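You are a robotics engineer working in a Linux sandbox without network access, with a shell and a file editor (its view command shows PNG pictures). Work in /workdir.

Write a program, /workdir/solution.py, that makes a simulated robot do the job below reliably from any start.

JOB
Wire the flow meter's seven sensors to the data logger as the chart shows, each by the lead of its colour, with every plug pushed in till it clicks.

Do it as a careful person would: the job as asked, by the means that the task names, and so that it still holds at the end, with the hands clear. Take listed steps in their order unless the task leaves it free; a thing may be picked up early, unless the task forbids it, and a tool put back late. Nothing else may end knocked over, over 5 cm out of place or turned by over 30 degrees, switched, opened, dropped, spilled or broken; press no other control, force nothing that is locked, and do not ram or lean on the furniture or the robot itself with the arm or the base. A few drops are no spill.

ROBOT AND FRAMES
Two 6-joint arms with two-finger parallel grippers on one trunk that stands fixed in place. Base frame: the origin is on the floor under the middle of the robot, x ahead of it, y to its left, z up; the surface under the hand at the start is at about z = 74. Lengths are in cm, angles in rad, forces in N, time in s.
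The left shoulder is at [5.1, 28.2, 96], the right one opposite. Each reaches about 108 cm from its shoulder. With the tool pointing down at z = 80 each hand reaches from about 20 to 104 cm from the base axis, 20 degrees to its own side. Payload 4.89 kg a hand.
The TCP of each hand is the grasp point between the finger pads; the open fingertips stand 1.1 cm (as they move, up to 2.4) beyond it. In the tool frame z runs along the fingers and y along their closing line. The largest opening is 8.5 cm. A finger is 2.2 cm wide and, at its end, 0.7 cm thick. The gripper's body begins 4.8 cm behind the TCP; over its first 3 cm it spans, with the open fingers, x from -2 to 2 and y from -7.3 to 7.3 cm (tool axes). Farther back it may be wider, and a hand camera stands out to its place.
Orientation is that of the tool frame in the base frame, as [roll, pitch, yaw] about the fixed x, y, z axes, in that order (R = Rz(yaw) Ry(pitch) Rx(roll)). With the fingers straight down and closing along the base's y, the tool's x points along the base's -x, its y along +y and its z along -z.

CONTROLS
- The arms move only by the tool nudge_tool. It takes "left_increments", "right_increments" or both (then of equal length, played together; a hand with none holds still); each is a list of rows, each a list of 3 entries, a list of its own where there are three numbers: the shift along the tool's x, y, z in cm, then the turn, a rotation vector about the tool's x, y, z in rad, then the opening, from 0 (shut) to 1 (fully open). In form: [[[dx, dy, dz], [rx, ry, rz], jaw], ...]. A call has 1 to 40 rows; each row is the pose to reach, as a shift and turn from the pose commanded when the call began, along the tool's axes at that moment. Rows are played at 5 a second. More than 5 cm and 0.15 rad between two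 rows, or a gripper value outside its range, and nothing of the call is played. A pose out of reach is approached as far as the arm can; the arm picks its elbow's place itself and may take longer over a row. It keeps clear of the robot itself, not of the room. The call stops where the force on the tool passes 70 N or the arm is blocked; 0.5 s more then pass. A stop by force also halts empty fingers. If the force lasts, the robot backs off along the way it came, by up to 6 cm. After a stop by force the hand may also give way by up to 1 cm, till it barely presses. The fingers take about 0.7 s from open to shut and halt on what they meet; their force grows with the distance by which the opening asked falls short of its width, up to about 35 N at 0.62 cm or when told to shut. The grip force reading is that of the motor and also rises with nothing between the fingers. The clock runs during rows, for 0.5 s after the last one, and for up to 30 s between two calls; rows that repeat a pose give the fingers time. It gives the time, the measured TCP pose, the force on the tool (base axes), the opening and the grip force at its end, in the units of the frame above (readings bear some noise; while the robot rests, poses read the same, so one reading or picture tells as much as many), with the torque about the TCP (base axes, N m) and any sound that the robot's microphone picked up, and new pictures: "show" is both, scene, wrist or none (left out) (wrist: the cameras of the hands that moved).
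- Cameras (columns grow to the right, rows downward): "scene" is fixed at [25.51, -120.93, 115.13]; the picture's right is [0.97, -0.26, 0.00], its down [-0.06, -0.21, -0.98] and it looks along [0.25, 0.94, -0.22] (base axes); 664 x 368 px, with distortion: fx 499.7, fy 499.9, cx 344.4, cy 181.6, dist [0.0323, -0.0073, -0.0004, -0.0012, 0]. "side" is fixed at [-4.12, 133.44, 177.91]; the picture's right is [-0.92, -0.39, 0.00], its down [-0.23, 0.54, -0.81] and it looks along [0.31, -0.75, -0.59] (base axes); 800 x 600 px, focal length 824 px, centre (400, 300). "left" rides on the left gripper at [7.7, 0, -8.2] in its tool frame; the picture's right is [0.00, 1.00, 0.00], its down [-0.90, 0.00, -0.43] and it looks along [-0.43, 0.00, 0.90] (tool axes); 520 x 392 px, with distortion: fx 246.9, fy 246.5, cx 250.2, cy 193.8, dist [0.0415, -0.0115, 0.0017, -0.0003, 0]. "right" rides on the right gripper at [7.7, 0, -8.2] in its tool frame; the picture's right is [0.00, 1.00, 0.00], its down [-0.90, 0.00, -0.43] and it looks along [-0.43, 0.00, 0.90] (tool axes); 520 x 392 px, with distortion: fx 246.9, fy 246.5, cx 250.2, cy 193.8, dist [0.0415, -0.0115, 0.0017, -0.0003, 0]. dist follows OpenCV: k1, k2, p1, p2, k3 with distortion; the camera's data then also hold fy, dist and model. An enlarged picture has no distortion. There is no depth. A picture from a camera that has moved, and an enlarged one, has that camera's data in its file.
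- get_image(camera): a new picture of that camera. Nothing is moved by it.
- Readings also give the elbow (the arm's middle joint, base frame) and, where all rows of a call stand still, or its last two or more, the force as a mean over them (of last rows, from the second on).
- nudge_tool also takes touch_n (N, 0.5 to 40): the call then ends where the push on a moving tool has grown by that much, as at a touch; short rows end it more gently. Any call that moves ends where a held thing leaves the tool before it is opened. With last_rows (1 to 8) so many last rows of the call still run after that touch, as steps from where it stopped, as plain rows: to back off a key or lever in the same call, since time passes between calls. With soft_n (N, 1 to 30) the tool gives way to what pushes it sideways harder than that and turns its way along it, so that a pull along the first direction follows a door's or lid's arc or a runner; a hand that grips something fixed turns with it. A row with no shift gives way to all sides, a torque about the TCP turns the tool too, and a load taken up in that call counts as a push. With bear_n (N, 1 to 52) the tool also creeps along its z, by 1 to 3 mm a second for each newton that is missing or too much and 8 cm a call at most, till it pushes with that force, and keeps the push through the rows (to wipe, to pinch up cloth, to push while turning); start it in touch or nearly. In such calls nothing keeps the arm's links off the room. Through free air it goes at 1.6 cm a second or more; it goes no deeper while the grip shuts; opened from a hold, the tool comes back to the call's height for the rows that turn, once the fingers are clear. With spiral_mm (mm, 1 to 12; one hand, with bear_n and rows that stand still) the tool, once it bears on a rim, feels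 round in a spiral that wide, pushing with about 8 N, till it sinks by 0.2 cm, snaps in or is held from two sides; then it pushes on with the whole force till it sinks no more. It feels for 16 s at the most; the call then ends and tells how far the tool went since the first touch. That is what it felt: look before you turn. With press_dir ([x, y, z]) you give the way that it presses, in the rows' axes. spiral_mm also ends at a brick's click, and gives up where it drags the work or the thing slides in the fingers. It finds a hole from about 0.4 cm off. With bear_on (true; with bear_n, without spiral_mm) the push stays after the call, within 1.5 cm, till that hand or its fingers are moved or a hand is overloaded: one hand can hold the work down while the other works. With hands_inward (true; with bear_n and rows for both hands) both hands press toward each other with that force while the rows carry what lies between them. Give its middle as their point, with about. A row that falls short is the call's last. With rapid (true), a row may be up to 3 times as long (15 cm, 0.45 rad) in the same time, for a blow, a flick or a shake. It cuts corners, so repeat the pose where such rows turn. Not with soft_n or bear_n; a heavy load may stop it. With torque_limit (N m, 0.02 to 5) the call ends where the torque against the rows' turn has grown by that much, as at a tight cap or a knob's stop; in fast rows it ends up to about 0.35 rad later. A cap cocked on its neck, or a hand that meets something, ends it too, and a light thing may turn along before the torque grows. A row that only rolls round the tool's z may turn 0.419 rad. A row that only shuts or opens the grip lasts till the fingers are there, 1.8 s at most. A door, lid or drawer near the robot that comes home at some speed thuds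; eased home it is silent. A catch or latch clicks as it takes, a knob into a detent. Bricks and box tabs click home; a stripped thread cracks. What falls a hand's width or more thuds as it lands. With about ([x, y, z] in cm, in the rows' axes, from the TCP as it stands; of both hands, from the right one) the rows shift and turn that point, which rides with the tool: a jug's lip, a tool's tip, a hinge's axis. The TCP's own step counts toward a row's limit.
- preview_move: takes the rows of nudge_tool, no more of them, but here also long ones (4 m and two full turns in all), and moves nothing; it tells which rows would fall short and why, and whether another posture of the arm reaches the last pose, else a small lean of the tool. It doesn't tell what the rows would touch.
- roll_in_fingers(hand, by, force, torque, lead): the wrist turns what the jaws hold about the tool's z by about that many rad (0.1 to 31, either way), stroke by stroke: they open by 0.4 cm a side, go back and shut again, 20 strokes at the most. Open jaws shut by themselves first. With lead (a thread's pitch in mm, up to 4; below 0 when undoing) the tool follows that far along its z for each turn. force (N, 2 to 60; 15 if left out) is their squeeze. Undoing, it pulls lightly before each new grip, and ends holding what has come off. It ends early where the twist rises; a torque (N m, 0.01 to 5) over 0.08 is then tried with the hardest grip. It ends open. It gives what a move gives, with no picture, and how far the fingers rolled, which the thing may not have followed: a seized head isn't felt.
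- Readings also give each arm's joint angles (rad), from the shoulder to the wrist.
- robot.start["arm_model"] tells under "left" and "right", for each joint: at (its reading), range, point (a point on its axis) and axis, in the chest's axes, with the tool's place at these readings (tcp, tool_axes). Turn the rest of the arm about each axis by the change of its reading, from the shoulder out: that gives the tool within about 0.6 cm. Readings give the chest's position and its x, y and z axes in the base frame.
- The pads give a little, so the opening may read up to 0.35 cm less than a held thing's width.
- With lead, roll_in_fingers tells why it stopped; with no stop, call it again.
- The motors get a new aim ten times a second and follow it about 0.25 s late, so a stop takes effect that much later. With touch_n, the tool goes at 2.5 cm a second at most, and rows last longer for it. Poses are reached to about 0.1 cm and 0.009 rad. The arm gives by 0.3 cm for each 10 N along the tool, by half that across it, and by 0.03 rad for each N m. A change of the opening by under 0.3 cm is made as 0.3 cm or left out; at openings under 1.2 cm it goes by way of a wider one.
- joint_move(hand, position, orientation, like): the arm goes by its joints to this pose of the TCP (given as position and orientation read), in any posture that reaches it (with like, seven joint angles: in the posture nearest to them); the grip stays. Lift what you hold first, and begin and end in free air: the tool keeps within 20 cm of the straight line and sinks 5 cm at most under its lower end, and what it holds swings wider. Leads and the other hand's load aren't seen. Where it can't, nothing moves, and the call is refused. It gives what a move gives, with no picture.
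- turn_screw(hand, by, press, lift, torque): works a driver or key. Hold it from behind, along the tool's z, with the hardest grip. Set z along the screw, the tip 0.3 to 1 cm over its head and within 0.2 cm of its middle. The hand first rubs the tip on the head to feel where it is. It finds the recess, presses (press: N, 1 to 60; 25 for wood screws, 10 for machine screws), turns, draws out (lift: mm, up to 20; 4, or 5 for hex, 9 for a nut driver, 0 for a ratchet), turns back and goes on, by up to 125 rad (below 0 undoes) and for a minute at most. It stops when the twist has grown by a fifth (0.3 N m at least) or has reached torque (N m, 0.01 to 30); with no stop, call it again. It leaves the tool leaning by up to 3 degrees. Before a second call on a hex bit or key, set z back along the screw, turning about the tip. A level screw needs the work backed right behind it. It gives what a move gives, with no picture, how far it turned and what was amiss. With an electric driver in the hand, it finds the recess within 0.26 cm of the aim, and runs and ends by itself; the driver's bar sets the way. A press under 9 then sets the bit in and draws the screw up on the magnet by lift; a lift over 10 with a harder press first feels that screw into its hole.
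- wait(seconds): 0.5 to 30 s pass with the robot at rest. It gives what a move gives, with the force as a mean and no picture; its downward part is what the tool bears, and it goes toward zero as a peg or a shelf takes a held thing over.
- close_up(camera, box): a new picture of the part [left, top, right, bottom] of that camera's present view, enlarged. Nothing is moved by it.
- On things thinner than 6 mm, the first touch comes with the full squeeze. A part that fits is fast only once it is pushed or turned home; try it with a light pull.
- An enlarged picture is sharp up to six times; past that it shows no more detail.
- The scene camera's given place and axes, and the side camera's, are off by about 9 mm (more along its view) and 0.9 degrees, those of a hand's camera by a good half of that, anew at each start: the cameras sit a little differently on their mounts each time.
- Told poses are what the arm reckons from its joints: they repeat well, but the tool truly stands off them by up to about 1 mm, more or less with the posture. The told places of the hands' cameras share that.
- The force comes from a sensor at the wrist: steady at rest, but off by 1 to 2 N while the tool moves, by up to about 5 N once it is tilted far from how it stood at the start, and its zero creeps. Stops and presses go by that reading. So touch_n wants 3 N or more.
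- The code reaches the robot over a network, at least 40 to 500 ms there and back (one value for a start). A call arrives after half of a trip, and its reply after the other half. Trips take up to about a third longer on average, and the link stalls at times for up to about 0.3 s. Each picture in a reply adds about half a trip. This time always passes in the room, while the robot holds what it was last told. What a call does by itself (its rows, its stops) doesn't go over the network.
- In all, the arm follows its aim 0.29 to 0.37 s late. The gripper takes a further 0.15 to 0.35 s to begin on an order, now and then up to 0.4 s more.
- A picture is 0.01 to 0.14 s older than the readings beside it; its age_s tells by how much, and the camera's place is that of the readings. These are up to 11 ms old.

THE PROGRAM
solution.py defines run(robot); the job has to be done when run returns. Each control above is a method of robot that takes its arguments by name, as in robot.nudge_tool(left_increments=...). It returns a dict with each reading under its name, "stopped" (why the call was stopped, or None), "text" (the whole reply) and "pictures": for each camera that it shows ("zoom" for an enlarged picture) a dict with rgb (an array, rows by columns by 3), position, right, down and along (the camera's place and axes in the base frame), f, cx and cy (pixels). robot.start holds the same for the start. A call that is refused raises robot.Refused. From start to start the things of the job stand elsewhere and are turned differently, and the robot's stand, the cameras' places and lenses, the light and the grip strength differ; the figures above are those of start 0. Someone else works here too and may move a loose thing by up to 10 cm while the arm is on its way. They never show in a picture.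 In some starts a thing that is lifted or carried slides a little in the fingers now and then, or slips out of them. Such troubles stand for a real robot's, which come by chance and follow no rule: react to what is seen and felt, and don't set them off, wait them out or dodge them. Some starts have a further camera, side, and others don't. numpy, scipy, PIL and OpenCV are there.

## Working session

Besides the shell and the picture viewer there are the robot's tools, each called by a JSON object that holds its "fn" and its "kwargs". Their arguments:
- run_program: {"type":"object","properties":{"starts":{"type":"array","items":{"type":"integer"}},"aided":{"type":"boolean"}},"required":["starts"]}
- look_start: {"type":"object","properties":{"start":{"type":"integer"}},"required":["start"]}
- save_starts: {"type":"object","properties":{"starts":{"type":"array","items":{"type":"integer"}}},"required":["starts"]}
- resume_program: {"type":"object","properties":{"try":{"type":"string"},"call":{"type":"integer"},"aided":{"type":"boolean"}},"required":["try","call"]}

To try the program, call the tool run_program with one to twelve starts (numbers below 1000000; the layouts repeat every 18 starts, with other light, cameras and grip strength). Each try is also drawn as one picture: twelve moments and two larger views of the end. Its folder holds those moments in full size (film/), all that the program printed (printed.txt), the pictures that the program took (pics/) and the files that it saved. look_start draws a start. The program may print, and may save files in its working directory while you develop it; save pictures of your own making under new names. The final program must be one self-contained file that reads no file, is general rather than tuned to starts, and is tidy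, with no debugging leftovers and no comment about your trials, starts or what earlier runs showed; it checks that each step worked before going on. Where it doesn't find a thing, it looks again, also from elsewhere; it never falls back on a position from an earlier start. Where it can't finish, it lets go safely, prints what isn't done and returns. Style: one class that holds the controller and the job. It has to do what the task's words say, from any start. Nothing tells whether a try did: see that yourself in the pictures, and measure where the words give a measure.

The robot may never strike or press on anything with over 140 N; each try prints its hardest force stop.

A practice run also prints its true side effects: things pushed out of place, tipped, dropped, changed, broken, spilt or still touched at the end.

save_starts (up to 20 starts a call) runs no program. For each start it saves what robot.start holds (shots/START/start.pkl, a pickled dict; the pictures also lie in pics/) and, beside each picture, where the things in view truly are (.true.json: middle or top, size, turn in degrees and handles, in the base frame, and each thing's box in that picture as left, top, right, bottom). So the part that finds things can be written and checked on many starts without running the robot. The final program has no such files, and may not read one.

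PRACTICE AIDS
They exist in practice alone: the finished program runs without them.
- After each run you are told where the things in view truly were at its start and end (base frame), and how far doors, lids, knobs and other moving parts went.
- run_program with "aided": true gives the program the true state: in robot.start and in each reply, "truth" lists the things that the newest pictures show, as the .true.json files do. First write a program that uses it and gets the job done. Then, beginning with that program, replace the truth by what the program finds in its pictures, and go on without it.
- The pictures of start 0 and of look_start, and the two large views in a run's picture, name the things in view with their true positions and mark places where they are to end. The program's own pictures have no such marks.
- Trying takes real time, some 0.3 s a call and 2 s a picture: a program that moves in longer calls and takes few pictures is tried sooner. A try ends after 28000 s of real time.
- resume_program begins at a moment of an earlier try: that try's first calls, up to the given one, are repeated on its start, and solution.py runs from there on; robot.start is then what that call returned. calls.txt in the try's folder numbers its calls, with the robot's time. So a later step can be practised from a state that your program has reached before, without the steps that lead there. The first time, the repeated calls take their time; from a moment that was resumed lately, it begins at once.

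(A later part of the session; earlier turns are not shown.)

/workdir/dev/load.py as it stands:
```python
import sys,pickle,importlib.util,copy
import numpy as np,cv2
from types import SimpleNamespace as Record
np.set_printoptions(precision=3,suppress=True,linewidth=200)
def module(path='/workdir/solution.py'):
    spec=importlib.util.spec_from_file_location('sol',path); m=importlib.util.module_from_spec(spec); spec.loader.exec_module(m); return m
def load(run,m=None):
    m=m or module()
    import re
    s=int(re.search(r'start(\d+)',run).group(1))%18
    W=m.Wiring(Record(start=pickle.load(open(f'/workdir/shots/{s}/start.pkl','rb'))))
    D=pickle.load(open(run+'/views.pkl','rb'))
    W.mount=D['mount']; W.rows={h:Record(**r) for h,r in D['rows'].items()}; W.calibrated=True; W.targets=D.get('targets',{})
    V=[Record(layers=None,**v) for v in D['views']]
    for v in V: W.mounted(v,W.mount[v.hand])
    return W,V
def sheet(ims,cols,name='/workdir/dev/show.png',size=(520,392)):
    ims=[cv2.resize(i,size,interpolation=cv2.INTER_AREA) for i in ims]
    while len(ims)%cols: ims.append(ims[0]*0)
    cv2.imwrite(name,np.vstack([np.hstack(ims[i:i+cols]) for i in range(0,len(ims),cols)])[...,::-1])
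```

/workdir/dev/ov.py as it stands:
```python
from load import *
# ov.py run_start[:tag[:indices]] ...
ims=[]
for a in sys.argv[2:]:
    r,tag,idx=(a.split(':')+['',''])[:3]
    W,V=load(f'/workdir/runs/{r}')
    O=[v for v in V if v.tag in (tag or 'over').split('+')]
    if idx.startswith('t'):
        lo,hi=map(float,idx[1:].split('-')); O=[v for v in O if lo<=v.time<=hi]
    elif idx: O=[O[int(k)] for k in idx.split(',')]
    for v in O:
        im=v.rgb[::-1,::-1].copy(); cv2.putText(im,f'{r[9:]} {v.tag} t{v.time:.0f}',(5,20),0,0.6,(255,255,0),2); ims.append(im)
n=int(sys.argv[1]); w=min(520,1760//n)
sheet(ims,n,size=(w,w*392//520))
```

{"fn": "run_program", "kwargs": {"starts": [68,72,73,74,75,76,77,78,79,80,81,82]}}

```text
start 68: the program ran to its end; ended at 878 s after 346 calls; force stops 0; side effects: none; picture: runs/018_start68/film.png
truly, at the start (base frame, cm): red lead middle [31.3, -49.1, 74.2]; red plug middle [31.4, -17.1, 74.7], turned 180.0 degrees; red plug middle [31.1, -81.1, 74.7], turned -1.0 degrees; yellow lead middle [51.7, -34.2, 74.2]; yellow plug middle [51.5, -2.2, 74.7], turned -180.0 degrees; yellow plug middle [51.8, -66.2, 74.7], turned 0.0 degrees; blue lead middle [50.0, -46.1, 74.2]; blue plug middle [49.3, -14.1, 74.7], turned -179.0 degrees; blue plug middle [50.8, -78.0, 74.7], turned 1.0 degrees; green lead middle [37.2, -49.6, 74.2]; green plug middle [38.0, -17.6, 74.7], turned 179.0 degrees; green plug middle [36.4, -81.5, 74.7], turned -2.0 degrees; white lead middle [46.3, -42.3, 74.2]; white plug middle [42.7, -10.8, 74.7], turned -166.0 degrees; white plug middle [48.2, -73.8, 74.7], turned -10.0 degrees; purple lead middle [33.1, -42.5, 74.2]
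truly, at the end (base frame, cm): red lead middle [37.6, -35.0, 75.4]; red plug middle [51.0, -13.5, 77.6], turned 93.0 degrees; red plug middle [51.0, -54.7, 77.6], turned 89.0 degrees; yellow lead middle [43.2, -37.9, 75.0]; yellow plug middle [51.0, -18.0, 77.6], turned 94.0 degrees; yellow plug middle [51.0, -62.5, 77.6], turned 92.0 degrees; blue lead middle [41.6, -36.9, 75.3]; blue plug middle [51.0, -22.5, 77.6], turned 92.0 degrees; blue plug middle [51.0, -50.8, 77.6], turned 92.0 degrees; green lead middle [38.7, -49.2, 75.1]; green plug middle [51.0, -27.0, 77.6], turned 93.0 degrees; green plug middle [51.0, -70.3, 77.6], turned 93.0 degrees; white lead middle [40.0, -45.5, 75.3]; white plug middle [51.0, -31.5, 77.6], turned 92.0 degrees; white plug middle [51.0, -58.6, 77.6], turned 93.0 degrees; purple lead middle [37.9, -56.7, 75.5]
lof+ lpf~ lp? lwf+ lp? lp? lp? lp? lp? lgf+ lbe> lbf+ lrf+ lyf+ lpf+ rrs+ rbe> rbf+ rwe> rwf+ rye> rys+ rof+ rgf+ rpf+

start 72: the program ran to its end; ended at 793 s after 300 calls; force stops 0; side effects: none; picture: runs/018_start72/film.png
truly, at the start (base frame, cm): red lead middle [45.5, -1.7, 74.2]; red plug middle [45.6, 30.3, 74.7], turned 180.0 degrees; red plug middle [45.3, -33.7, 74.7], turned 0.0 degrees; yellow lead middle [54.3, 7.6, 74.2]; yellow plug middle [54.8, 39.5, 74.7], turned 179.0 degrees; yellow plug middle [53.9, -24.4, 74.7], turned -1.0 degrees; blue lead middle [62.8, -6.4, 74.2]; blue plug middle [63.5, 25.6, 74.7], turned 179.0 degrees; blue plug middle [62.1, -38.4, 74.7], turned -1.0 degrees; green lead middle [52.0, 0.7, 74.2]; green plug middle [52.0, 32.7, 74.7], turned -180.0 degrees; green plug middle [52.1, -31.3, 74.7], turned 0.0 degrees; white lead middle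 [60.8, 7.0, 74.2]; white plug middle [60.8, 39.0, 74.7], turned 180.0 degrees; white plug middle [60.8, -25.0, 74.7], turned 0.0 degrees; purple lead middle [50.4, 8.6, 74.2]
truly, at the end (base frame, cm): red lead middle [52.7, 15.9, 75.4]; red plug middle [66.0, 36.5, 77.6], turned 93.0 degrees; red plug middle [66.0, -4.8, 77.6], turned 93.0 degrees; yellow lead middle [54.0, 8.6, 75.2]; yellow plug middle [66.0, 32.0, 77.6], turned 93.0 degrees; yellow plug middle [66.0, -12.5, 77.6], turned 94.0 degrees; blue lead middle [60.0, 13.8, 75.0]; blue plug middle [66.0, 27.5, 77.5], turned 93.0 degrees; blue plug middle [66.0, -0.9, 77.6], turned 93.0 degrees; green lead middle [53.5, 1.4, 75.1]; green plug middle [66.0, 23.0, 77.6], turned 93.0 degrees; green plug middle [66.0, -20.3, 77.6], turned 93.0 degrees; white lead middle [58.1, 6.5, 75.2]; white plug middle [66.0, 18.5, 77.6], turned 91.0 degrees; white plug middle [66.0, -8.6, 77.6], turned 92.0 degrees; purple lead middle [53.0, -6.6, 75.3]
lof+ lpf~ lpf+ lwf+ lbf> lgf+ lrf> lbf+ lyf+ lrf+ rbe> rbs+ rrs+ rwf+ rys+ rof+ rgf+ rpf+

start 73: the program ran to its end; ended at 909 s after 336 calls; force stops 0; side effects: none; picture: runs/018_start73/film.png
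truly, at the start (base frame, cm): red lead middle [39.0, -20.4, 74.2]; red plug middle [40.1, 11.5, 74.7], turned 180.0 degrees; red plug middle [39.9, -52.1, 74.7], turned 5.0 degrees; yellow lead middle [61.1, 1.3, 74.2]; yellow plug middle [60.0, 33.2, 74.7], turned -175.0 degrees; yellow plug middle [61.7, -30.7, 74.7], turned 2.0 degrees; blue lead middle [60.0, -7.4, 74.2]; blue plug middle [58.7, 24.5, 74.7], turned -177.0 degrees; blue plug middle [60.9, -39.4, 74.7], turned 1.0 degrees; green lead middle [48.1, -7.3, 74.2]; green plug middle [47.7, 24.7, 74.7], turned -179.0 degrees; green plug middle [48.5, -39.3, 74.7], turned 1.0 degrees; white lead middle [55.4, -1.4, 74.2]; white plug middle [55.3, 30.6, 74.7], turned -180.0 degrees; white plug middle [55.5, -33.3, 74.7], turned 0.0 degrees; purple lead middle [42.3, -12.6, 74.2]
truly, at the end (base frame, cm): red lead middle [47.6, 6.2, 75.5]; red plug middle [61.0, 26.5, 77.6], turned 93.0 degrees; red plug middle [61.0, -14.7, 77.6], turned 94.0 degrees; yellow lead middle [54.3, 2.2, 75.1]; yellow plug middle [61.0, 22.0, 77.6], turned 91.0 degrees; yellow plug middle [61.0, -22.5, 77.6], turned -91.0 degrees; blue lead middle [51.7, 4.8, 75.1]; blue plug middle [61.0, 17.5, 77.6], turned 93.0 degrees; blue plug middle [61.0, -10.8, 77.6], turned 92.0 degrees; green lead middle [48.2, -8.6, 75.4]; green plug middle [61.0, 13.0, 77.6], turned 93.0 degrees; green plug middle [61.0, -30.3, 77.6], turned 92.0 degrees; white lead middle [47.9, -2.4, 75.1]; white plug middle [61.0, 8.5, 77.6], turned 91.0 degrees; white plug middle [61.0, -18.6, 77.6], turned 90.0 degrees; purple lead middle [48.0, -16.9, 75.3]
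lof+ lpf+ lwf+ lgf+ lbe> lbf+ lyf+ lrf+ rbe> rbf+ rrs+ rwf+ rye> ryr> ryb> rof+ rgf+ rpf+ ryb> ryb> ryf+

start 74: the program ran to its end; ended at 952 s after 350 calls; force stops 0; side effects: none; picture: runs/018_start74/film.png
truly, at the start (base frame, cm): red lead middle [61.9, -9.3, 74.2]; red plug middle [60.8, 22.6, 74.7], turned -178.0 degrees; red plug middle [62.9, -41.3, 74.7], turned 2.0 degrees; yellow lead middle [70.1, -2.6, 74.2]; yellow plug middle [69.3, 29.4, 74.7], turned -179.0 degrees; yellow plug middle [71.0, -34.5, 74.7], turned 1.0 degrees; blue lead middle [78.9, -10.1, 74.2]; blue plug middle [79.0, 21.8, 74.7], turned 180.0 degrees; blue plug middle [78.9, -42.1, 74.7], turned 0.0 degrees; green lead middle [67.4, -9.0, 74.2]; green plug middle [67.4, 23.0, 74.7], turned -180.0 degrees; green plug middle [67.4, -41.0, 74.7], turned 0.0 degrees; white lead middle [76.4, -2.0, 74.2]; white plug middle [77.1, 30.0, 74.7], turned 178.0 degrees; white plug middle [75.6, -33.9, 74.7], turned -2.0 degrees; purple lead middle [63.3, -1.5, 74.2]
truly, at the end (base frame, cm): red lead middle [67.6, 5.9, 75.3]; red plug middle [81.0, 26.5, 77.6], turned 93.0 degrees; red plug middle [81.0, -14.7, 77.6], turned 93.0 degrees; yellow lead middle [69.2, -0.6, 75.1]; yellow plug middle [81.0, 22.0, 77.6], turned 93.0 degrees; yellow plug middle [81.0, -22.5, 77.6], turned 93.0 degrees; blue lead middle [75.4, 1.8, 75.8]; blue plug middle [81.0, 17.5, 77.6], turned 93.0 degrees; blue plug middle [81.0, -10.8, 77.6], turned -90.0 degrees; green lead middle [68.4, -8.5, 75.3]; green plug middle [81.0, 13.0, 77.6], turned 93.0 degrees; green plug middle [81.0, -30.3, 77.6], turned 92.0 degrees; white lead middle [73.4, -3.0, 75.1];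 white plug middle [81.0, 8.6, 77.6], turned 93.0 degrees; white plug middle [81.0, -18.6, 77.6], turned 93.0 degrees; purple lead middle [68.1, -16.9, 75.2]
lof+ lps~ lps+ lwf+ lgf+ lbe> lbf+ lrf> lyf+ lrf+ rbe> rbf+ rrs+ rws+ ryf+ rgf+ rpf+ rob> rob> rob> rof+ !rw 0.15

start 75: the program ran to its end; ended at 951 s after 365 calls; force stops 0; side effects: none; picture: runs/018_start75/film.png
truly, at the start (base frame, cm): red lead middle [61.9, -1.7, 74.2]; red plug middle [62.5, 30.3, 74.7], turned 179.0 degrees; red plug middle [61.3, -33.7, 74.7], turned -1.0 degrees; yellow lead middle [75.4, 14.3, 74.3]; yellow plug middle [69.1, 45.5, 74.7], turned -168.0 degrees; yellow plug middle [81.6, -16.5, 74.7], turned -7.0 degrees; blue lead middle [79.3, 0.6, 74.2]; blue plug middle [79.5, 32.3, 74.7], turned 172.0 degrees; blue plug middle [80.5, -30.9, 74.7], turned 13.0 degrees; green lead middle [68.7, 6.6, 74.2]; green plug middle [68.1, 38.5, 74.7], turned -179.0 degrees; green plug middle [69.4, -25.4, 74.7], turned 1.0 degrees; white lead middle [76.4, 6.6, 74.3]; white plug middle [77.3, 38.5, 74.7], turned 178.0 degrees; white plug middle [76.4, -25.2, 74.7], turned -1.0 degrees; purple lead middle [64.2, 8.4, 74.2]
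truly, at the end (base frame, cm): red lead middle [67.7, 15.4, 75.4]; red plug middle [81.0, 36.5, 77.6], turned 93.0 degrees; red plug middle [81.0, -4.7, 77.6], turned 93.0 degrees; yellow lead middle [72.0, 12.4, 75.2]; yellow plug middle [81.0, 32.0, 77.6], turned 92.0 degrees; yellow plug middle [81.0, -12.5, 77.6], turned 92.0 degrees; blue lead middle [75.2, 6.9, 75.4]; blue plug middle [81.0, 27.5, 77.6], turned 93.0 degrees; blue plug middle [81.0, -0.8, 77.6], turned -90.0 degrees; green lead middle [68.2, 2.0, 75.2]; green plug middle [81.0, 23.0, 77.6], turned 92.0 degrees; green plug middle [81.0, -20.3, 77.6], turned 91.0 degrees; white lead middle [70.9, 4.1, 74.9]; white plug middle [81.0, 18.5, 77.5], turned 94.0 degrees; white plug middle [81.0, -8.6, 77.5], turned 92.0 degrees; purple lead middle [67.9, -6.9, 75.2]
lof+ lpf~ lwf+ lpb> lpf~ lgf+ lps+ lrf> lbe> lbf+ lyf+ lrf+ rbe> rbb> rrs+ rbb> rwf+ rbs+ rye> ryf+ rof+ rgf+ rpf+

start 76: the program ran to its end; ended at 818 s after 301 calls; force stops 0; side effects: none; picture: runs/018_start76/film.png
truly, at the start (base frame, cm): red lead middle [46.2, -4.5, 74.2]; red plug middle [44.7, 27.4, 74.7], turned -177.0 degrees; red plug middle [47.8, -36.5, 74.7], turned 3.0 degrees; yellow lead middle [59.9, 13.1, 74.3]; yellow plug middle [54.2, 44.5, 74.7], turned -171.0 degrees; yellow plug middle [64.8, -18.4, 74.7], turned 5.0 degrees; blue lead middle [66.0, -3.1, 74.2]; blue plug middle [65.1, 28.8, 74.7], turned -178.0 degrees; blue plug middle [66.9, -35.1, 74.7], turned 2.0 degrees; green lead middle [52.4, 1.0, 74.2]; green plug middle [52.4, 33.0, 74.7], turned 180.0 degrees; green plug middle [52.4, -31.0, 74.7], turned 0.0 degrees; white lead middle [60.7, 9.5, 74.3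]; white plug middle [61.7, 40.8, 74.7], turned 180.0 degrees; white plug middle [60.1, -21.8, 74.7], turned 9.0 degrees; purple lead middle [50.1, 10.0, 74.2]
truly, at the end (base frame, cm): red lead middle [52.9, 14.8, 75.3]; red plug middle [66.0, 36.5, 77.6], turned 93.0 degrees; red plug middle [66.0, -4.7, 77.6], turned 93.0 degrees; yellow lead middle [57.5, 11.6, 75.0]; yellow plug middle [66.0, 32.0, 77.5], turned 94.0 degrees; yellow plug middle [66.0, -12.5, 77.6], turned -93.0 degrees; blue lead middle [60.3, 6.9, 75.8]; blue plug middle [66.0, 27.5, 77.6], turned 93.0 degrees; blue plug middle [66.0, -0.9, 77.6], turned 91.0 degrees; green lead middle [53.6, 0.7, 75.1]; green plug middle [66.0, 23.0, 77.6], turned 94.0 degrees; green plug middle [66.0, -20.4, 77.6], turned 93.0 degrees; white lead middle [56.8, 3.3, 75.4]; white plug middle [66.0, 18.5, 77.6], turned 90.0 degrees; white plug middle [66.0, -8.6, 77.6], turned -91.0 degrees; purple lead middle [53.0, -6.6, 75.1]
lof+ lpf~ lpf+ lwf+ lbe> lbf+ lgf+ lyf+ lrf+ rbr> rbf+ rrs+ rwf+ rye> ryf+ rof+ rgs+ rpf+

start 77: the program ran to its end; ended at 778 s after 282 calls; force stops 0; side effects: none; picture: runs/018_start77/film.png
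truly, at the start (base frame, cm): red lead middle [56.6, -8.6, 74.2]; red plug middle [55.0, 23.2, 74.7], turned -168.0 degrees; red plug middle [56.1, -40.6, 74.7], turned -1.0 degrees; yellow lead middle [63.7, 4.6, 74.2]; yellow plug middle [63.4, 36.6, 74.7], turned -179.0 degrees; yellow plug middle [64.1, -27.3, 74.7], turned 0.0 degrees; blue lead middle [74.2, -7.7, 74.2]; blue plug middle [72.9, 24.3, 74.7], turned -178.0 degrees; blue plug middle [75.6, -39.6, 74.7], turned 2.0 degrees; green lead middle [62.1, -4.7, 74.2]; green plug middle [62.1, 27.3, 74.7], turned 180.0 degrees; green plug middle [62.0, -36.7, 74.7], turned -1.0 degrees; white lead middle [70.4, 2.1, 74.2]; white plug middle [70.6, 34.1, 74.7], turned 179.0 degrees; white plug middle [70.0, -29.9, 74.7], turned -1.0 degrees; purple lead middle [58.1, -1.9, 74.2]
truly, at the end (base frame, cm): red lead middle [62.7, 11.0, 75.3]; red plug middle [76.0, 31.5, 77.6], turned 93.0 degrees; red plug middle [76.0, -9.7, 77.6], turned 93.0 degrees; yellow lead middle [64.5, 4.8, 75.1]; yellow plug middle [76.0, 27.0, 77.6], turned 93.0 degrees; yellow plug middle [76.0, -17.5, 77.6], turned 93.0 degrees; blue lead middle [68.4, 9.4, 75.2]; blue plug middle [76.0, 22.5, 77.6], turned 93.0 degrees; blue plug middle [76.0, -5.9, 77.6], turned 93.0 degrees; green lead middle [63.5, -3.4, 75.3]; green plug middle [76.0, 18.0, 77.6], turned 93.0 degrees; green plug middle [76.0, -25.3, 77.6], turned 92.0 degrees; white lead middle [68.0, 1.1, 75.1]; white plug middle [76.0, 13.5, 77.6], turned 92.0 degrees; white plug middle [76.0, -13.7, 77.6], turned 93.0 degrees; purple lead middle [62.9, -12.5, 75.3]
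lof+ lpf~ lpf+ lwf+ lbf+ lgs+ lyf+ lrf+ rbe> rbf+ rrs+ rws+ ryf+ rof+ rgf+ rpf+

start 78: the program ran to its end; ended at 1242 s after 500 calls; force stops 0; side effects: none; picture: runs/018_start78/film.png
truly, at the start (base frame, cm): red lead middle [51.8, -12.8, 74.2]; red plug middle [51.9, 19.2, 74.7], turned 180.0 degrees; red plug middle [51.8, -44.7, 74.7], turned -1.0 degrees; yellow lead middle [60.2, -3.0, 74.2]; yellow plug middle [60.2, 29.0, 74.7], turned -180.0 degrees; yellow plug middle [60.2, -35.0, 74.7], turned 0.0 degrees; blue lead middle [68.8, -12.0, 74.3]; blue plug middle [65.5, 19.3, 74.8], turned -163.0 degrees; blue plug middle [68.0, -43.9, 74.7], turned -1.0 degrees; green lead middle [57.2, -9.3, 74.2]; green plug middle [57.6, 22.7, 74.7], turned 179.0 degrees; green plug middle [56.8, -41.3, 74.7], turned -1.0 degrees; white lead middle [66.9, -4.3, 74.2]; white plug middle [68.6, 27.4, 74.7], turned -179.0 degrees; white plug middle [66.7, -36.1, 74.7], turned -2.0 degrees; purple lead middle [54.3, -2.5, 74.2]
truly, at the end (base frame, cm): red lead middle [58.9, 3.5, 75.4]; red plug middle [71.0, 26.5, 77.6], turned 91.0 degrees; red plug middle [71.0, -14.8, 77.6], turned 91.0 degrees; yellow lead middle [59.5, -1.3, 75.1]; yellow plug middle [71.0, 22.0, 77.6], turned 91.0 degrees; yellow plug middle [71.0, -22.5, 77.6], turned 91.0 degrees; blue lead middle [64.1, 0.3, 74.9]; blue plug middle [71.0, 17.5, 77.6], turned 91.0 degrees; blue plug middle [63.8, -25.1, 74.7], turned -42.0 degrees; green lead middle [58.4, -8.4, 75.1]; green plug middle [71.0, 13.0, 77.6], turned 91.0 degrees; green plug middle [71.0, -30.3, 77.6], turned 90.0 degrees; white lead middle [65.0, -5.5, 75.3]; white plug middle [71.0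, 8.5, 77.6], turned 94.0 degrees; white plug middle [71.0, -18.6, 77.6], turned -94.0 degrees; purple lead middle [57.9, -16.6, 75.3]
loc> loc~ lof+ lpf~ lpb> lpc~ lwf+ lpb> lpc~ lpb> lbf> lgs+ lrf> lbf+ lyf+ lrf+ lpf+ rrf+ rwf+ rbe> rbr> rbr> rys+ rof+ rgc> rgf+ rpf+ !rw 0.17 !lw 0.15 Not clicked home in the data logger: blue.

start 79: the program ran to its end; ended at 780 s after 321 calls; force stops 0; side effects: none; picture: runs/018_start79/film.png
truly, at the start (base frame, cm): red lead middle [56.5, -11.6, 74.2]; red plug middle [54.8, 20.3, 74.7], turned -177.0 degrees; red plug middle [58.1, -43.5, 74.7], turned 3.0 degrees; yellow lead middle [68.4, 4.3, 74.2]; yellow plug middle [72.4, 35.6, 74.7], turned -172.0 degrees; yellow plug middle [68.2, -26.6, 74.7], turned 23.0 degrees; blue lead middle [73.5, -10.5, 74.2]; blue plug middle [73.3, 21.4, 74.7], turned 180.0 degrees; blue plug middle [74.2, -42.1, 74.7], turned 9.0 degrees; green lead middle [63.7, -8.4, 74.2]; green plug middle [64.1, 23.6, 74.7], turned 175.0 degrees; green plug middle [64.5, -40.4, 74.7], turned 1.0 degrees; white lead middle [71.5, -1.2, 74.4]; white plug middle [67.5, 30.4, 74.7], turned 179.0 degrees; white plug middle [76.0, -32.8, 74.7], turned -1.0 degrees; purple lead middle [61.1, 2.1, 74.2]
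truly, at the end (base frame, cm): red lead middle [62.6, 5.9, 75.4]; red plug middle [76.0, 26.5, 77.6], turned 93.0 degrees; red plug middle [76.0, -14.7, 77.6], turned 92.0 degrees; yellow lead middle [63.8, 0.8, 75.1]; yellow plug middle [76.0, 22.0, 77.6], turned 93.0 degrees; yellow plug middle [76.0, -22.5, 77.6], turned 91.0 degrees; blue lead middle [64.1, 0.7, 75.3]; blue plug middle [76.0, 17.5, 77.6], turned 91.0 degrees; blue plug middle [76.0, -10.9, 77.6], turned 92.0 degrees; green lead middle [63.7, -8.3, 75.2]; green plug middle [76.0, 13.0, 77.6], turned 93.0 degrees; green plug middle [76.0, -30.3, 77.6], turned 93.0 degrees; white lead middle [66.7, -3.5, 75.1]; white plug middle [76.0, 8.5, 77.6], turned 93.0 degrees; white plug middle [76.0, -18.7, 77.6], turned 92.0 degrees; purple lead middle [63.1, -15.9, 75.3]
los+ lpf~ lps+ lwf+ lgf+ lbe> lbf+ lyf+ lrf+ rrf+ rbe> rbf+ rwe> rwf+ rys- rys+ rof+ rgf+ rpf+

start 80: the program ran to its end; ended at 894 s after 359 calls; force stops 0; side effects: none; picture: runs/018_start80/film.png
truly, at the start (base frame, cm): red lead middle [49.9, -15.7, 74.2]; red plug middle [46.3, 16.0, 74.7], turned -174.0 degrees; red plug middle [52.6, -47.5, 74.7], turned 5.0 degrees; yellow lead middle [54.5, -2.0, 74.2]; yellow plug middle [54.6, 30.0, 74.7], turned -180.0 degrees; yellow plug middle [54.6, -33.9, 74.7], turned 0.0 degrees; blue lead middle [61.8, -15.9, 74.3]; blue plug middle [66.3, 15.2, 74.7], turned 154.0 degrees; blue plug middle [60.3, -47.8, 74.7], turned -4.0 degrees; green lead middle [50.2, -12.9, 74.4]; green plug middle [51.5, 18.0, 74.7], turned -167.0 degrees; green plug middle [48.3, -43.8, 74.7], turned 12.0 degrees; white lead middle [64.7, -4.3, 74.2]; white plug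 middle [62.5, 27.1, 74.7], turned 168.0 degrees; white plug middle [66.2, -36.1, 74.7], turned 3.0 degrees; purple lead middle [51.5, 0.8, 74.4]
truly, at the end (base frame, cm): red lead middle [52.8, 5.4, 75.1]; red plug middle [66.0, 26.5, 77.6], turned 93.0 degrees; red plug middle [66.0, -14.7, 77.6], turned 90.0 degrees; yellow lead middle [54.2, -0.4, 75.0]; yellow plug middle [66.0, 22.0, 77.6], turned 93.0 degrees; yellow plug middle [66.0, -22.6, 77.5], turned 94.0 degrees; blue lead middle [59.6, -1.0, 75.4]; blue plug middle [66.0, 17.5, 77.6], turned 93.0 degrees; blue plug middle [66.0, -10.9, 77.6], turned 92.0 degrees; green lead middle [53.4, -8.6, 75.3]; green plug middle [66.0, 13.0, 77.6], turned -92.0 degrees; green plug middle [66.0, -30.3, 77.5], turned 90.0 degrees; white lead middle [59.8, -8.6, 75.4]; white plug middle [66.0, 8.5, 77.6], turned 92.0 degrees; white plug middle [66.0, -18.7, 77.6], turned -89.0 degrees; purple lead middle [53.1, -17.2, 75.2]
lps~ lof+ lpb> lpf+ lbe> lwf+ lrf> lgs+ lbf+ lyf+ lrf+ rrf- rbe> rbf+ rrs+ ryf+ rof+ rwe> rwf+ rgb> rgf- rgf+ rpf+

start 81: the program ran to its end; ended at 789 s after 316 calls; force stops 0; side effects: none; picture: runs/018_start81/film.png
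truly, at the start (base frame, cm): red lead middle [51.8, -11.7, 74.2]; red plug middle [50.2, 20.2, 74.7], turned -177.0 degrees; red plug middle [53.4, -43.7, 74.7], turned 2.0 degrees; yellow lead middle [60.3, 2.6, 74.2]; yellow plug middle [61.7, 34.6, 74.7], turned 177.0 degrees; yellow plug middle [59.0, -29.3, 74.7], turned -3.0 degrees; blue lead middle [68.9, -10.6, 74.4]; blue plug middle [68.0, 19.8, 74.7], turned 161.0 degrees; blue plug middle [70.0, -41.9, 74.7], turned 0.0 degrees; green lead middle [58.0, -10.8, 74.2]; green plug middle [58.1, 21.2, 74.7], turned 180.0 degrees; green plug middle [57.9, -42.8, 74.7], turned 0.0 degrees; white lead middle [71.2, -1.8, 74.2]; white plug middle [68.9, 29.9, 74.7], turned -179.0 degrees; white plug middle [71.3, -33.7, 74.7], turned 1.0 degrees; purple lead middle [54.8, -0.9, 74.2]
truly, at the end (base frame, cm): red lead middle [57.6, 6.6, 75.2]; red plug middle [71.0, 26.5, 77.6], turned 93.0 degrees; red plug middle [71.0, -14.7, 77.6], turned 92.0 degrees; yellow lead middle [59.7, 0.8, 75.1]; yellow plug middle [71.0, 22.0, 77.6], turned 93.0 degrees; yellow plug middle [71.0, -22.5, 77.6], turned 93.0 degrees; blue lead middle [64.6, -1.3, 75.1]; blue plug middle [71.0, 17.5, 77.6], turned 93.0 degrees; blue plug middle [71.0, -10.9, 77.6], turned 92.0 degrees; green lead middle [58.5, -9.5, 75.2]; green plug middle [71.0, 13.0, 77.6], turned 93.0 degrees; green plug middle [71.0, -30.3, 77.6], turned 93.0 degrees; white lead middle [66.4, -7.0, 75.5]; white plug middle [71.0, 8.5, 77.6], turned 91.0 degrees; white plug middle [71.0, -18.6, 77.6], turned 93.0 degrees; purple lead middle [58.3, -16.0, 75.3]
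lof+ lps~ lpf+ lgf+ lwr> lwf+ lbf+ lyf+ lrf+ rrf+ rbe> rbf+ rys+ rwe> rwf+ ros+ rgf+ rpf+ !rw 0.19

start 82: the program ran to its end; ended at 878 s after 325 calls; force stops 0; side effects: none; picture: runs/018_start82/film.png
truly, at the start (base frame, cm): red lead middle [50.8, 7.1, 74.2]; red plug middle [50.2, 39.1, 74.7], turned -179.0 degrees; red plug middle [51.5, -24.8, 74.7], turned 1.0 degrees; yellow lead middle [60.0, 13.8, 74.2]; yellow plug middle [60.4, 45.7, 74.7], turned 180.0 degrees; yellow plug middle [59.8, -18.2, 74.7], turned -1.0 degrees; blue lead middle [69.0, 4.8, 74.3]; blue plug middle [71.3, 36.4, 74.8], turned 159.0 degrees; blue plug middle [69.0, -27.1, 74.7], turned -1.0 degrees; green lead middle [57.4, 4.5, 74.2]; green plug middle [57.1, 36.5, 74.7], turned -180.0 degrees; green plug middle [57.7, -27.4, 74.7], turned 0.0 degrees; white lead middle [70.2, 12.1, 74.3]; white plug middle [69.5, 44.0, 74.7], turned -179.0 degrees; white plug middle [70.8, -19.8, 74.7], turned -1.0 degrees; purple lead middle [52.8, 14.9, 74.2]
truly, at the end (base frame, cm): red lead middle [57.7, 21.0, 75.4]; red plug middle [71.0, 41.5, 77.6], turned 94.0 degrees; red plug middle [71.0, 0.3, 77.6], turned 92.0 degrees; yellow lead middle [59.6, 13.9, 75.0]; yellow plug middle [71.0, 37.0, 77.6], turned 93.0 degrees; yellow plug middle [71.0, -7.6, 77.6], turned 93.0 degrees; blue lead middle [64.9, 13.1, 75.0]; blue plug middle [71.0, 32.5, 77.6], turned 93.0 degrees; blue plug middle [71.0, 4.1, 77.6], turned 92.0 degrees; green lead middle [58.9, 5.6, 75.3]; green plug middle [71.0, 28.0, 77.6], turned 93.0 degrees; green plug middle [71.0, -15.3, 77.6], turned 88.0 degrees; white lead middle [64.2, 5.0, 75.5]; white plug middle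 [71.0, 23.5, 77.6], turned 92.0 degrees; white plug middle [71.0, -3.7, 77.6], turned -89.0 degrees; purple lead middle [57.9, -2.3, 75.4]
lof+ lpf~ lpf+ lgf+ lwe> lwf+ lbe> lbf+ lyf+ lrf+ rbe> rbf+ rrs+ ryf- ryf+ rof+ rgf+ rwe> rwf+ rpf+
```

```bash
cd /workdir/dev; grep -n "^#" /workdir/runs/018_start78/trace.txt | grep -v "held\|pushed\|stands" | cut -c1-260 | sed -n '36,200p'; python3 - <<'E'
from load import *
W,V=load('/workdir/runs/018_start78')
print([(v.tag,v.hand[0],round(v.time)) for v in V if v.time>780])
E
```

```text
240:# 640.5 plugs left [('p', [-19.1, 10.9], 1.7)]
242:# 645.6 take purple [] ('full', 1.0, 0.0)
259:# 692.6 plugs right [('o', [-10.0, -24.1], -1.5), ('w', [-6.3, -15.6], -1.6), ('g', [-14.6, -15.1], -1.6), ('p', [-17.0, -14.1], -1.5), ('y', [-12.5, -8.5], -1.5), ('b', [-2.8, -6.6], -1.7), ('r', [-19.9, -5.1], -1.6)]
261:# 697.9 take red [] ('full', 0.95, 0.0)
278:# 738.8 plugs right [('o', [-10.0, -24.3], -1.5), ('w', [-6.3, -15.6], -1.6), ('g', [-14.6, -15.1], -1.6), ('p', [-17.0, -14.1], -1.5), ('y', [-12.5, -8.3], -1.4), ('b', [-2.8, -6.6], -1.7)]
280:# 744.5 take white [] ('full', 0.42, 0.0)
297:# 782.2 plugs right [('o', [-10.0, -24.3], -1.5), ('g', [-14.6, -15.1], -1.6), ('p', [-17.0, -14.1], -1.5), ('y', [-12.4, -8.3], -1.4), ('b', [-1.1, -4.4], -1.8)]
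300:# 788.5 take blue [] ('ends', 4.98, 0.0)
308:# 807.3 plugs right [('o', [-10.0, -24.3], -1.5), ('g', [-14.6, -15.1], -1.6), ('p', [-17.0, -14.1], -1.5), ('y', [-12.5, -8.3], -1.4), ('b', [-7.5, -2.7], -2.1)]
310:# 812.0 take blue [] ('reversed', 3.5, 0.0)
318:# 830.5 plugs right [('o', [-10.0, -24.3], -1.5), ('g', [-14.6, -15.1], -1.6), ('p', [-17.0, -14.1], -1.5), ('y', [-12.5, -8.3], -1.4), ('b', [-7.9, -1.2], -2.2)]
320:# 835.0 take blue [] ('reversed', 3.5, 0.0)
328:# 853.0 plugs right [('o', [-10.0, -24.3], -1.5), ('g', [-14.6, -15.1], -1.6), ('p', [-17.0, -14.1], -1.5), ('y', [-12.5, -8.3], -1.4), ('b', [-8.5, -0.4], -2.2)]
330:# 858.2 take yellow [] ('shallow', 2.32, 0.0)
345:# 891.2 plugs right [('o', [-10.0, -24.3], -1.5), ('g', [-14.6, -15.1], -1.6), ('p', [-17.0, -14.1], -1.5), ('b', [-8.5, -0.4], -2.2)]
347:# 896.2 take orange [] ('full', 0.9, 0.0)
364:# 940.3 plugs right [('g', [-14.6, -15.1], -1.6), ('p', [-17.0, -14.1], -1.5)]
366:# 945.9 take green [] ('cord', 3.81, 3.97)
376:# 976.7 plugs right [('g', [-12.7, -14.3], -1.5), ('p', [-17.0, -14.1], -1.5)]
378:# 981.8 take green [] ('full', 0.74, 0.0)
395:# 1021.1 plugs right [('p', [-17.0, -14.1], -1.5)]
397:# 1026.8 take purple [] ('full', 0.93, 0.0)
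417:# 1078.6 plugs right []
441:# 1117.2 plugs right []
465:# 1155.6 plugs right []
496:# 1209.0 plugs right []
[('over', 'r', 782), ('hover', 'r', 788), ('over', 'r', 807), ('hover', 'r', 812), ('over', 'r', 830), ('hover', 'r', 835), ('over', 'r', 853), ('hover', 'r', 858), ('held', 'r', 876), ('over', 'r', 891), ('hover', 'r', 896), ('held', 'r', 918), ('over', 'r', 934), ('over', 'r', 936), ('over', 'r', 940), ('hover', 'r', 946), ('over', 'r', 970), ('over', 'r', 973), ('over', 'r', 977), ('hover', 'r', 982), ('held', 'r', 999), ('over', 'r', 1015), ('over', 'r', 1018), ('over', 'r', 1021), ('hover', 'r', 1027), ('held', 'r', 1045), ('over', 'r', 1061), ('over', 'r', 1064), ('over', 'r', 1067), ('over', 'r', 1071), ('over', 'r', 1074), ('over', 'r', 1079), ('over', 'r', 1082), ('over', 'l', 1091), ('over', 'r', 1099), ('over', 'r', 1102), ('over', 'r', 1106), ('over', 'r', 1109), ('over', 'r', 1112), ('over', 'r', 1117), ('over', 'r', 1120), ('over', 'l', 1130), ('over', 'r', 1138), ('over', 'r', 1141), ('over', 'r', 1144), ('over', 'r', 1148), ('over', 'r', 1151), ('over', 'r', 1156), ('over', 'r', 1159), ('over', 'l', 1183), ('over', 'r', 1191), ('over', 'r', 1194), ('over', 'r', 1198), ('over', 'r', 1201), ('over', 'r', 1204), ('over', 'r', 1209), ('over', 'r', 1212), ('over', 'l', 1221)]
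```

View /workdir/runs/018_start78/film.png

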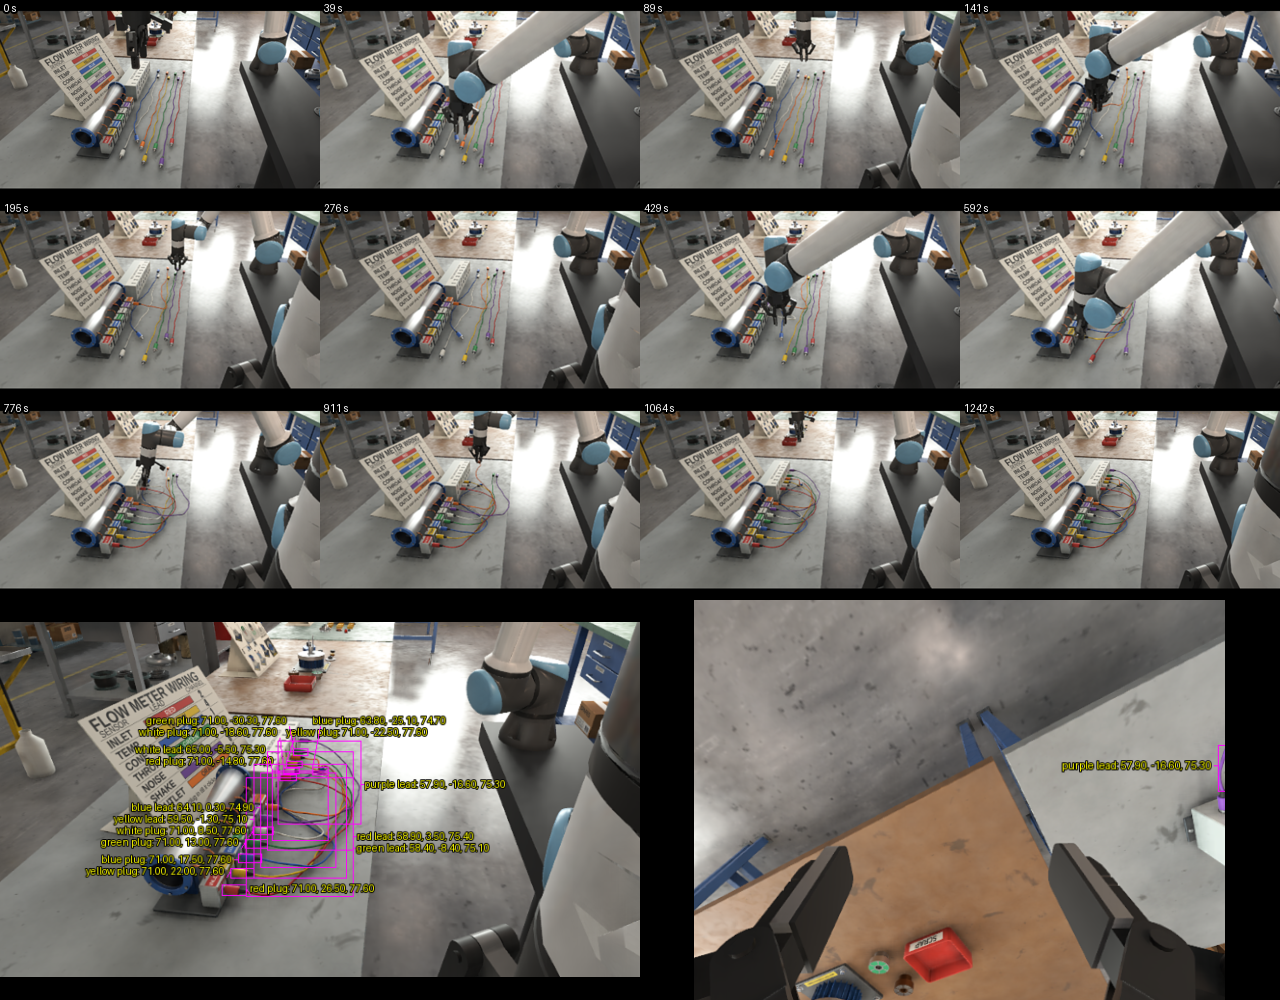

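```bash
cd /workdir/dev; python3 ov.py 3 018_start78:over+hover:t805-860 018_start78:over:t890-937
```

```text
(no output)
```

View /workdir/dev/show.png

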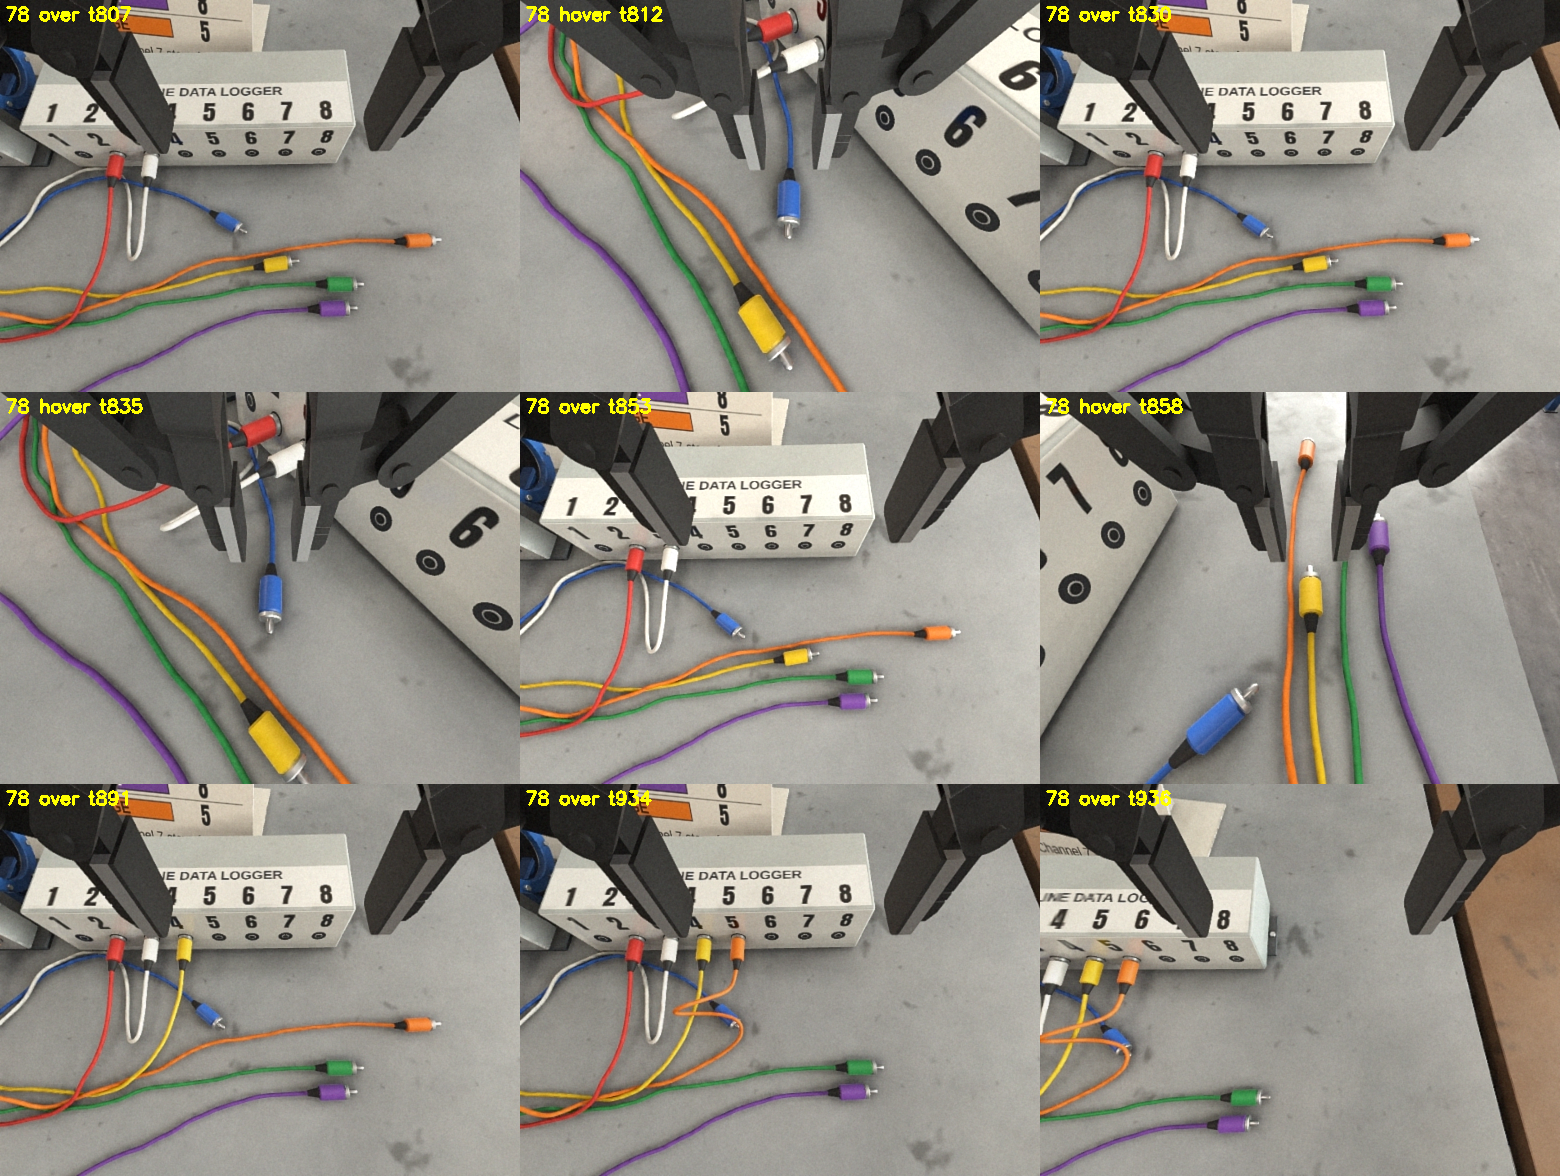

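```bash
cd /workdir/dev; sed -n '300,328p' /workdir/runs/018_start78/trace.txt | cut -c1-230; python3 ov.py 3 018_start78:over:t1060-1083 018_start78:over+hover:t780-790
```

```text
# 788.5 take blue [] ('ends', 4.98, 0.0)
pick r 792.7 [70.34, -29.0, 77.31] [-3.137, 0.171, 3.011] F [0.9, -0.3, 1.2] w 5.04 0.2   
pick r 794.8 [70.38, -29.09, 77.29] [-3.136, 0.173, 3.014] F [0.7, 0.0, 1.5] w 3.04 44.7   
shift r 799.5 [63.5, -27.05, 79.03] [3.138, 0.171, 3.013] F [0.7, -0.6, 0.2] w 3.04 44.6   
shift r 801.4 [63.5, -27.06, 77.31] [3.14, 0.171, 3.013] F [0.2, -0.5, 1.6] w 3.04 44.7   stopped in row 5 (right hand): the force on the tool changed by as much as was asked; the commanded pose now l
shift r 802.7 [63.5, -27.06, 77.31] [3.14, 0.171, 3.013] F [0.2, -0.3, 0.9] w 4.99 0.0   
shift r 804.7 [63.31, -27.04, 83.45] [3.14, 0.171, 3.013] F [0.2, -0.3, 0.7] w 4.99 0.0   
over r 807.3 [64.03, -32.48, 94.97] [3.138, -0.103, 3.14] F [-0.7, 0.3, 0.8] w 8.48 0.0   
# 807.3 plugs right [('o', [-10.0, -24.3], -1.5), ('g', [-14.6, -15.1], -1.6), ('p', [-17.0, -14.1], -1.5), ('y', [-12.5, -8.3], -1.4), ('b', [-7.5, -2.7], -2.1)]
hover r 812.0 [65.06, -27.21, 82.38] [3.141, -0.007, -2.081] F [-0.5, 0.1, 1.1] w 2.24 0.1   
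# 812.0 take blue [] ('reversed', 3.5, 0.0)
pick r 816.5 [65.02, -27.09, 76.94] [-3.14, 0.004, -2.091] F [0.1, 0.1, 1.2] w 2.24 0.0   
pick r 817.8 [65.01, -27.2, 76.92] [-3.14, 0.004, -2.091] F [0.0, -0.2, 0.9] w 1.4 44.6   
shift r 821.0 [64.55, -25.14, 78.95] [-3.14, 0.003, -1.707] F [-0.1, -0.2, 0.9] w 1.4 44.9   
shift r 822.7 [64.51, -25.17, 77.14] [-3.14, 0.003, -1.709] F [0.2, 0.1, 1.4] w 1.4 44.4   
shift r 824.0 [64.51, -25.17, 77.14] [-3.14, 0.004, -1.7] F [-0.5, 0.0, 1.8] w 2.29 0.0   
shift r 825.9 [64.57, -25.15, 83.48] [-3.14, 0.004, -1.7] F [-0.6, 0.3, 0.1] w 2.29 0.1   
over r 830.5 [64.02, -32.44, 94.98] [-3.136, -0.105, 3.136] F [-0.3, 0.1, 0.2] w 8.53 0.0   
# 830.5 plugs right [('o', [-10.0, -24.3], -1.5), ('g', [-14.6, -15.1], -1.6), ('p', [-17.0, -14.1], -1.5), ('y', [-12.5, -8.3], -1.4), ('b', [-7.9, -1.2], -2.2)]
hover r 835.0 [64.62, -25.69, 82.44] [-3.141, 0.002, -2.15] F [-0.4, -0.3, 1.5] w 2.21 0.0   
# 835.0 take blue [] ('reversed', 3.5, 0.0)
pick r 839.4 [64.73, -25.68, 76.96] [3.14, 0.001, -2.143] F [-0.1, 0.5, 1.7] w 2.21 0.1   
pick r 840.7 [64.73, -25.68, 76.96] [3.14, 0.001, -2.143] F [-0.3, 0.6, 1.6] w 1.4 45.6   
shift r 843.7 [64.03, -23.59, 78.93] [3.14, 0.0, -1.693] F [-0.2, -0.4, 0.5] w 1.4 45.2   
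shift r 845.4 [64.01, -23.62, 77.18] [-3.141, 0.0, -1.693] F [-0.7, -0.3, 1.3] w 1.4 44.6   
shift r 846.7 [64.01, -23.63, 77.19] [-3.141, 0.0, -1.693] F [-0.1, -0.1, 1.7] w 2.29 0.5   
shift r 848.6 [63.94, -23.63, 83.42] [-3.141, 0.0, -1.693] F [-0.2, 0.2, 0.5] w 2.29 0.1   
over r 853.0 [63.98, -32.44, 95.03] [-3.142, -0.098, 3.136] F [-0.3, 0.4, 0.7] w 8.53 0.0   
# 853.0 plugs right [('o', [-10.0, -24.3], -1.5), ('g', [-14.6, -15.1], -1.6), ('p', [-17.0, -14.1], -1.5), ('y', [-12.5, -8.3], -1.4), ('b', [-8.5, -0.4], -2.2)]
```

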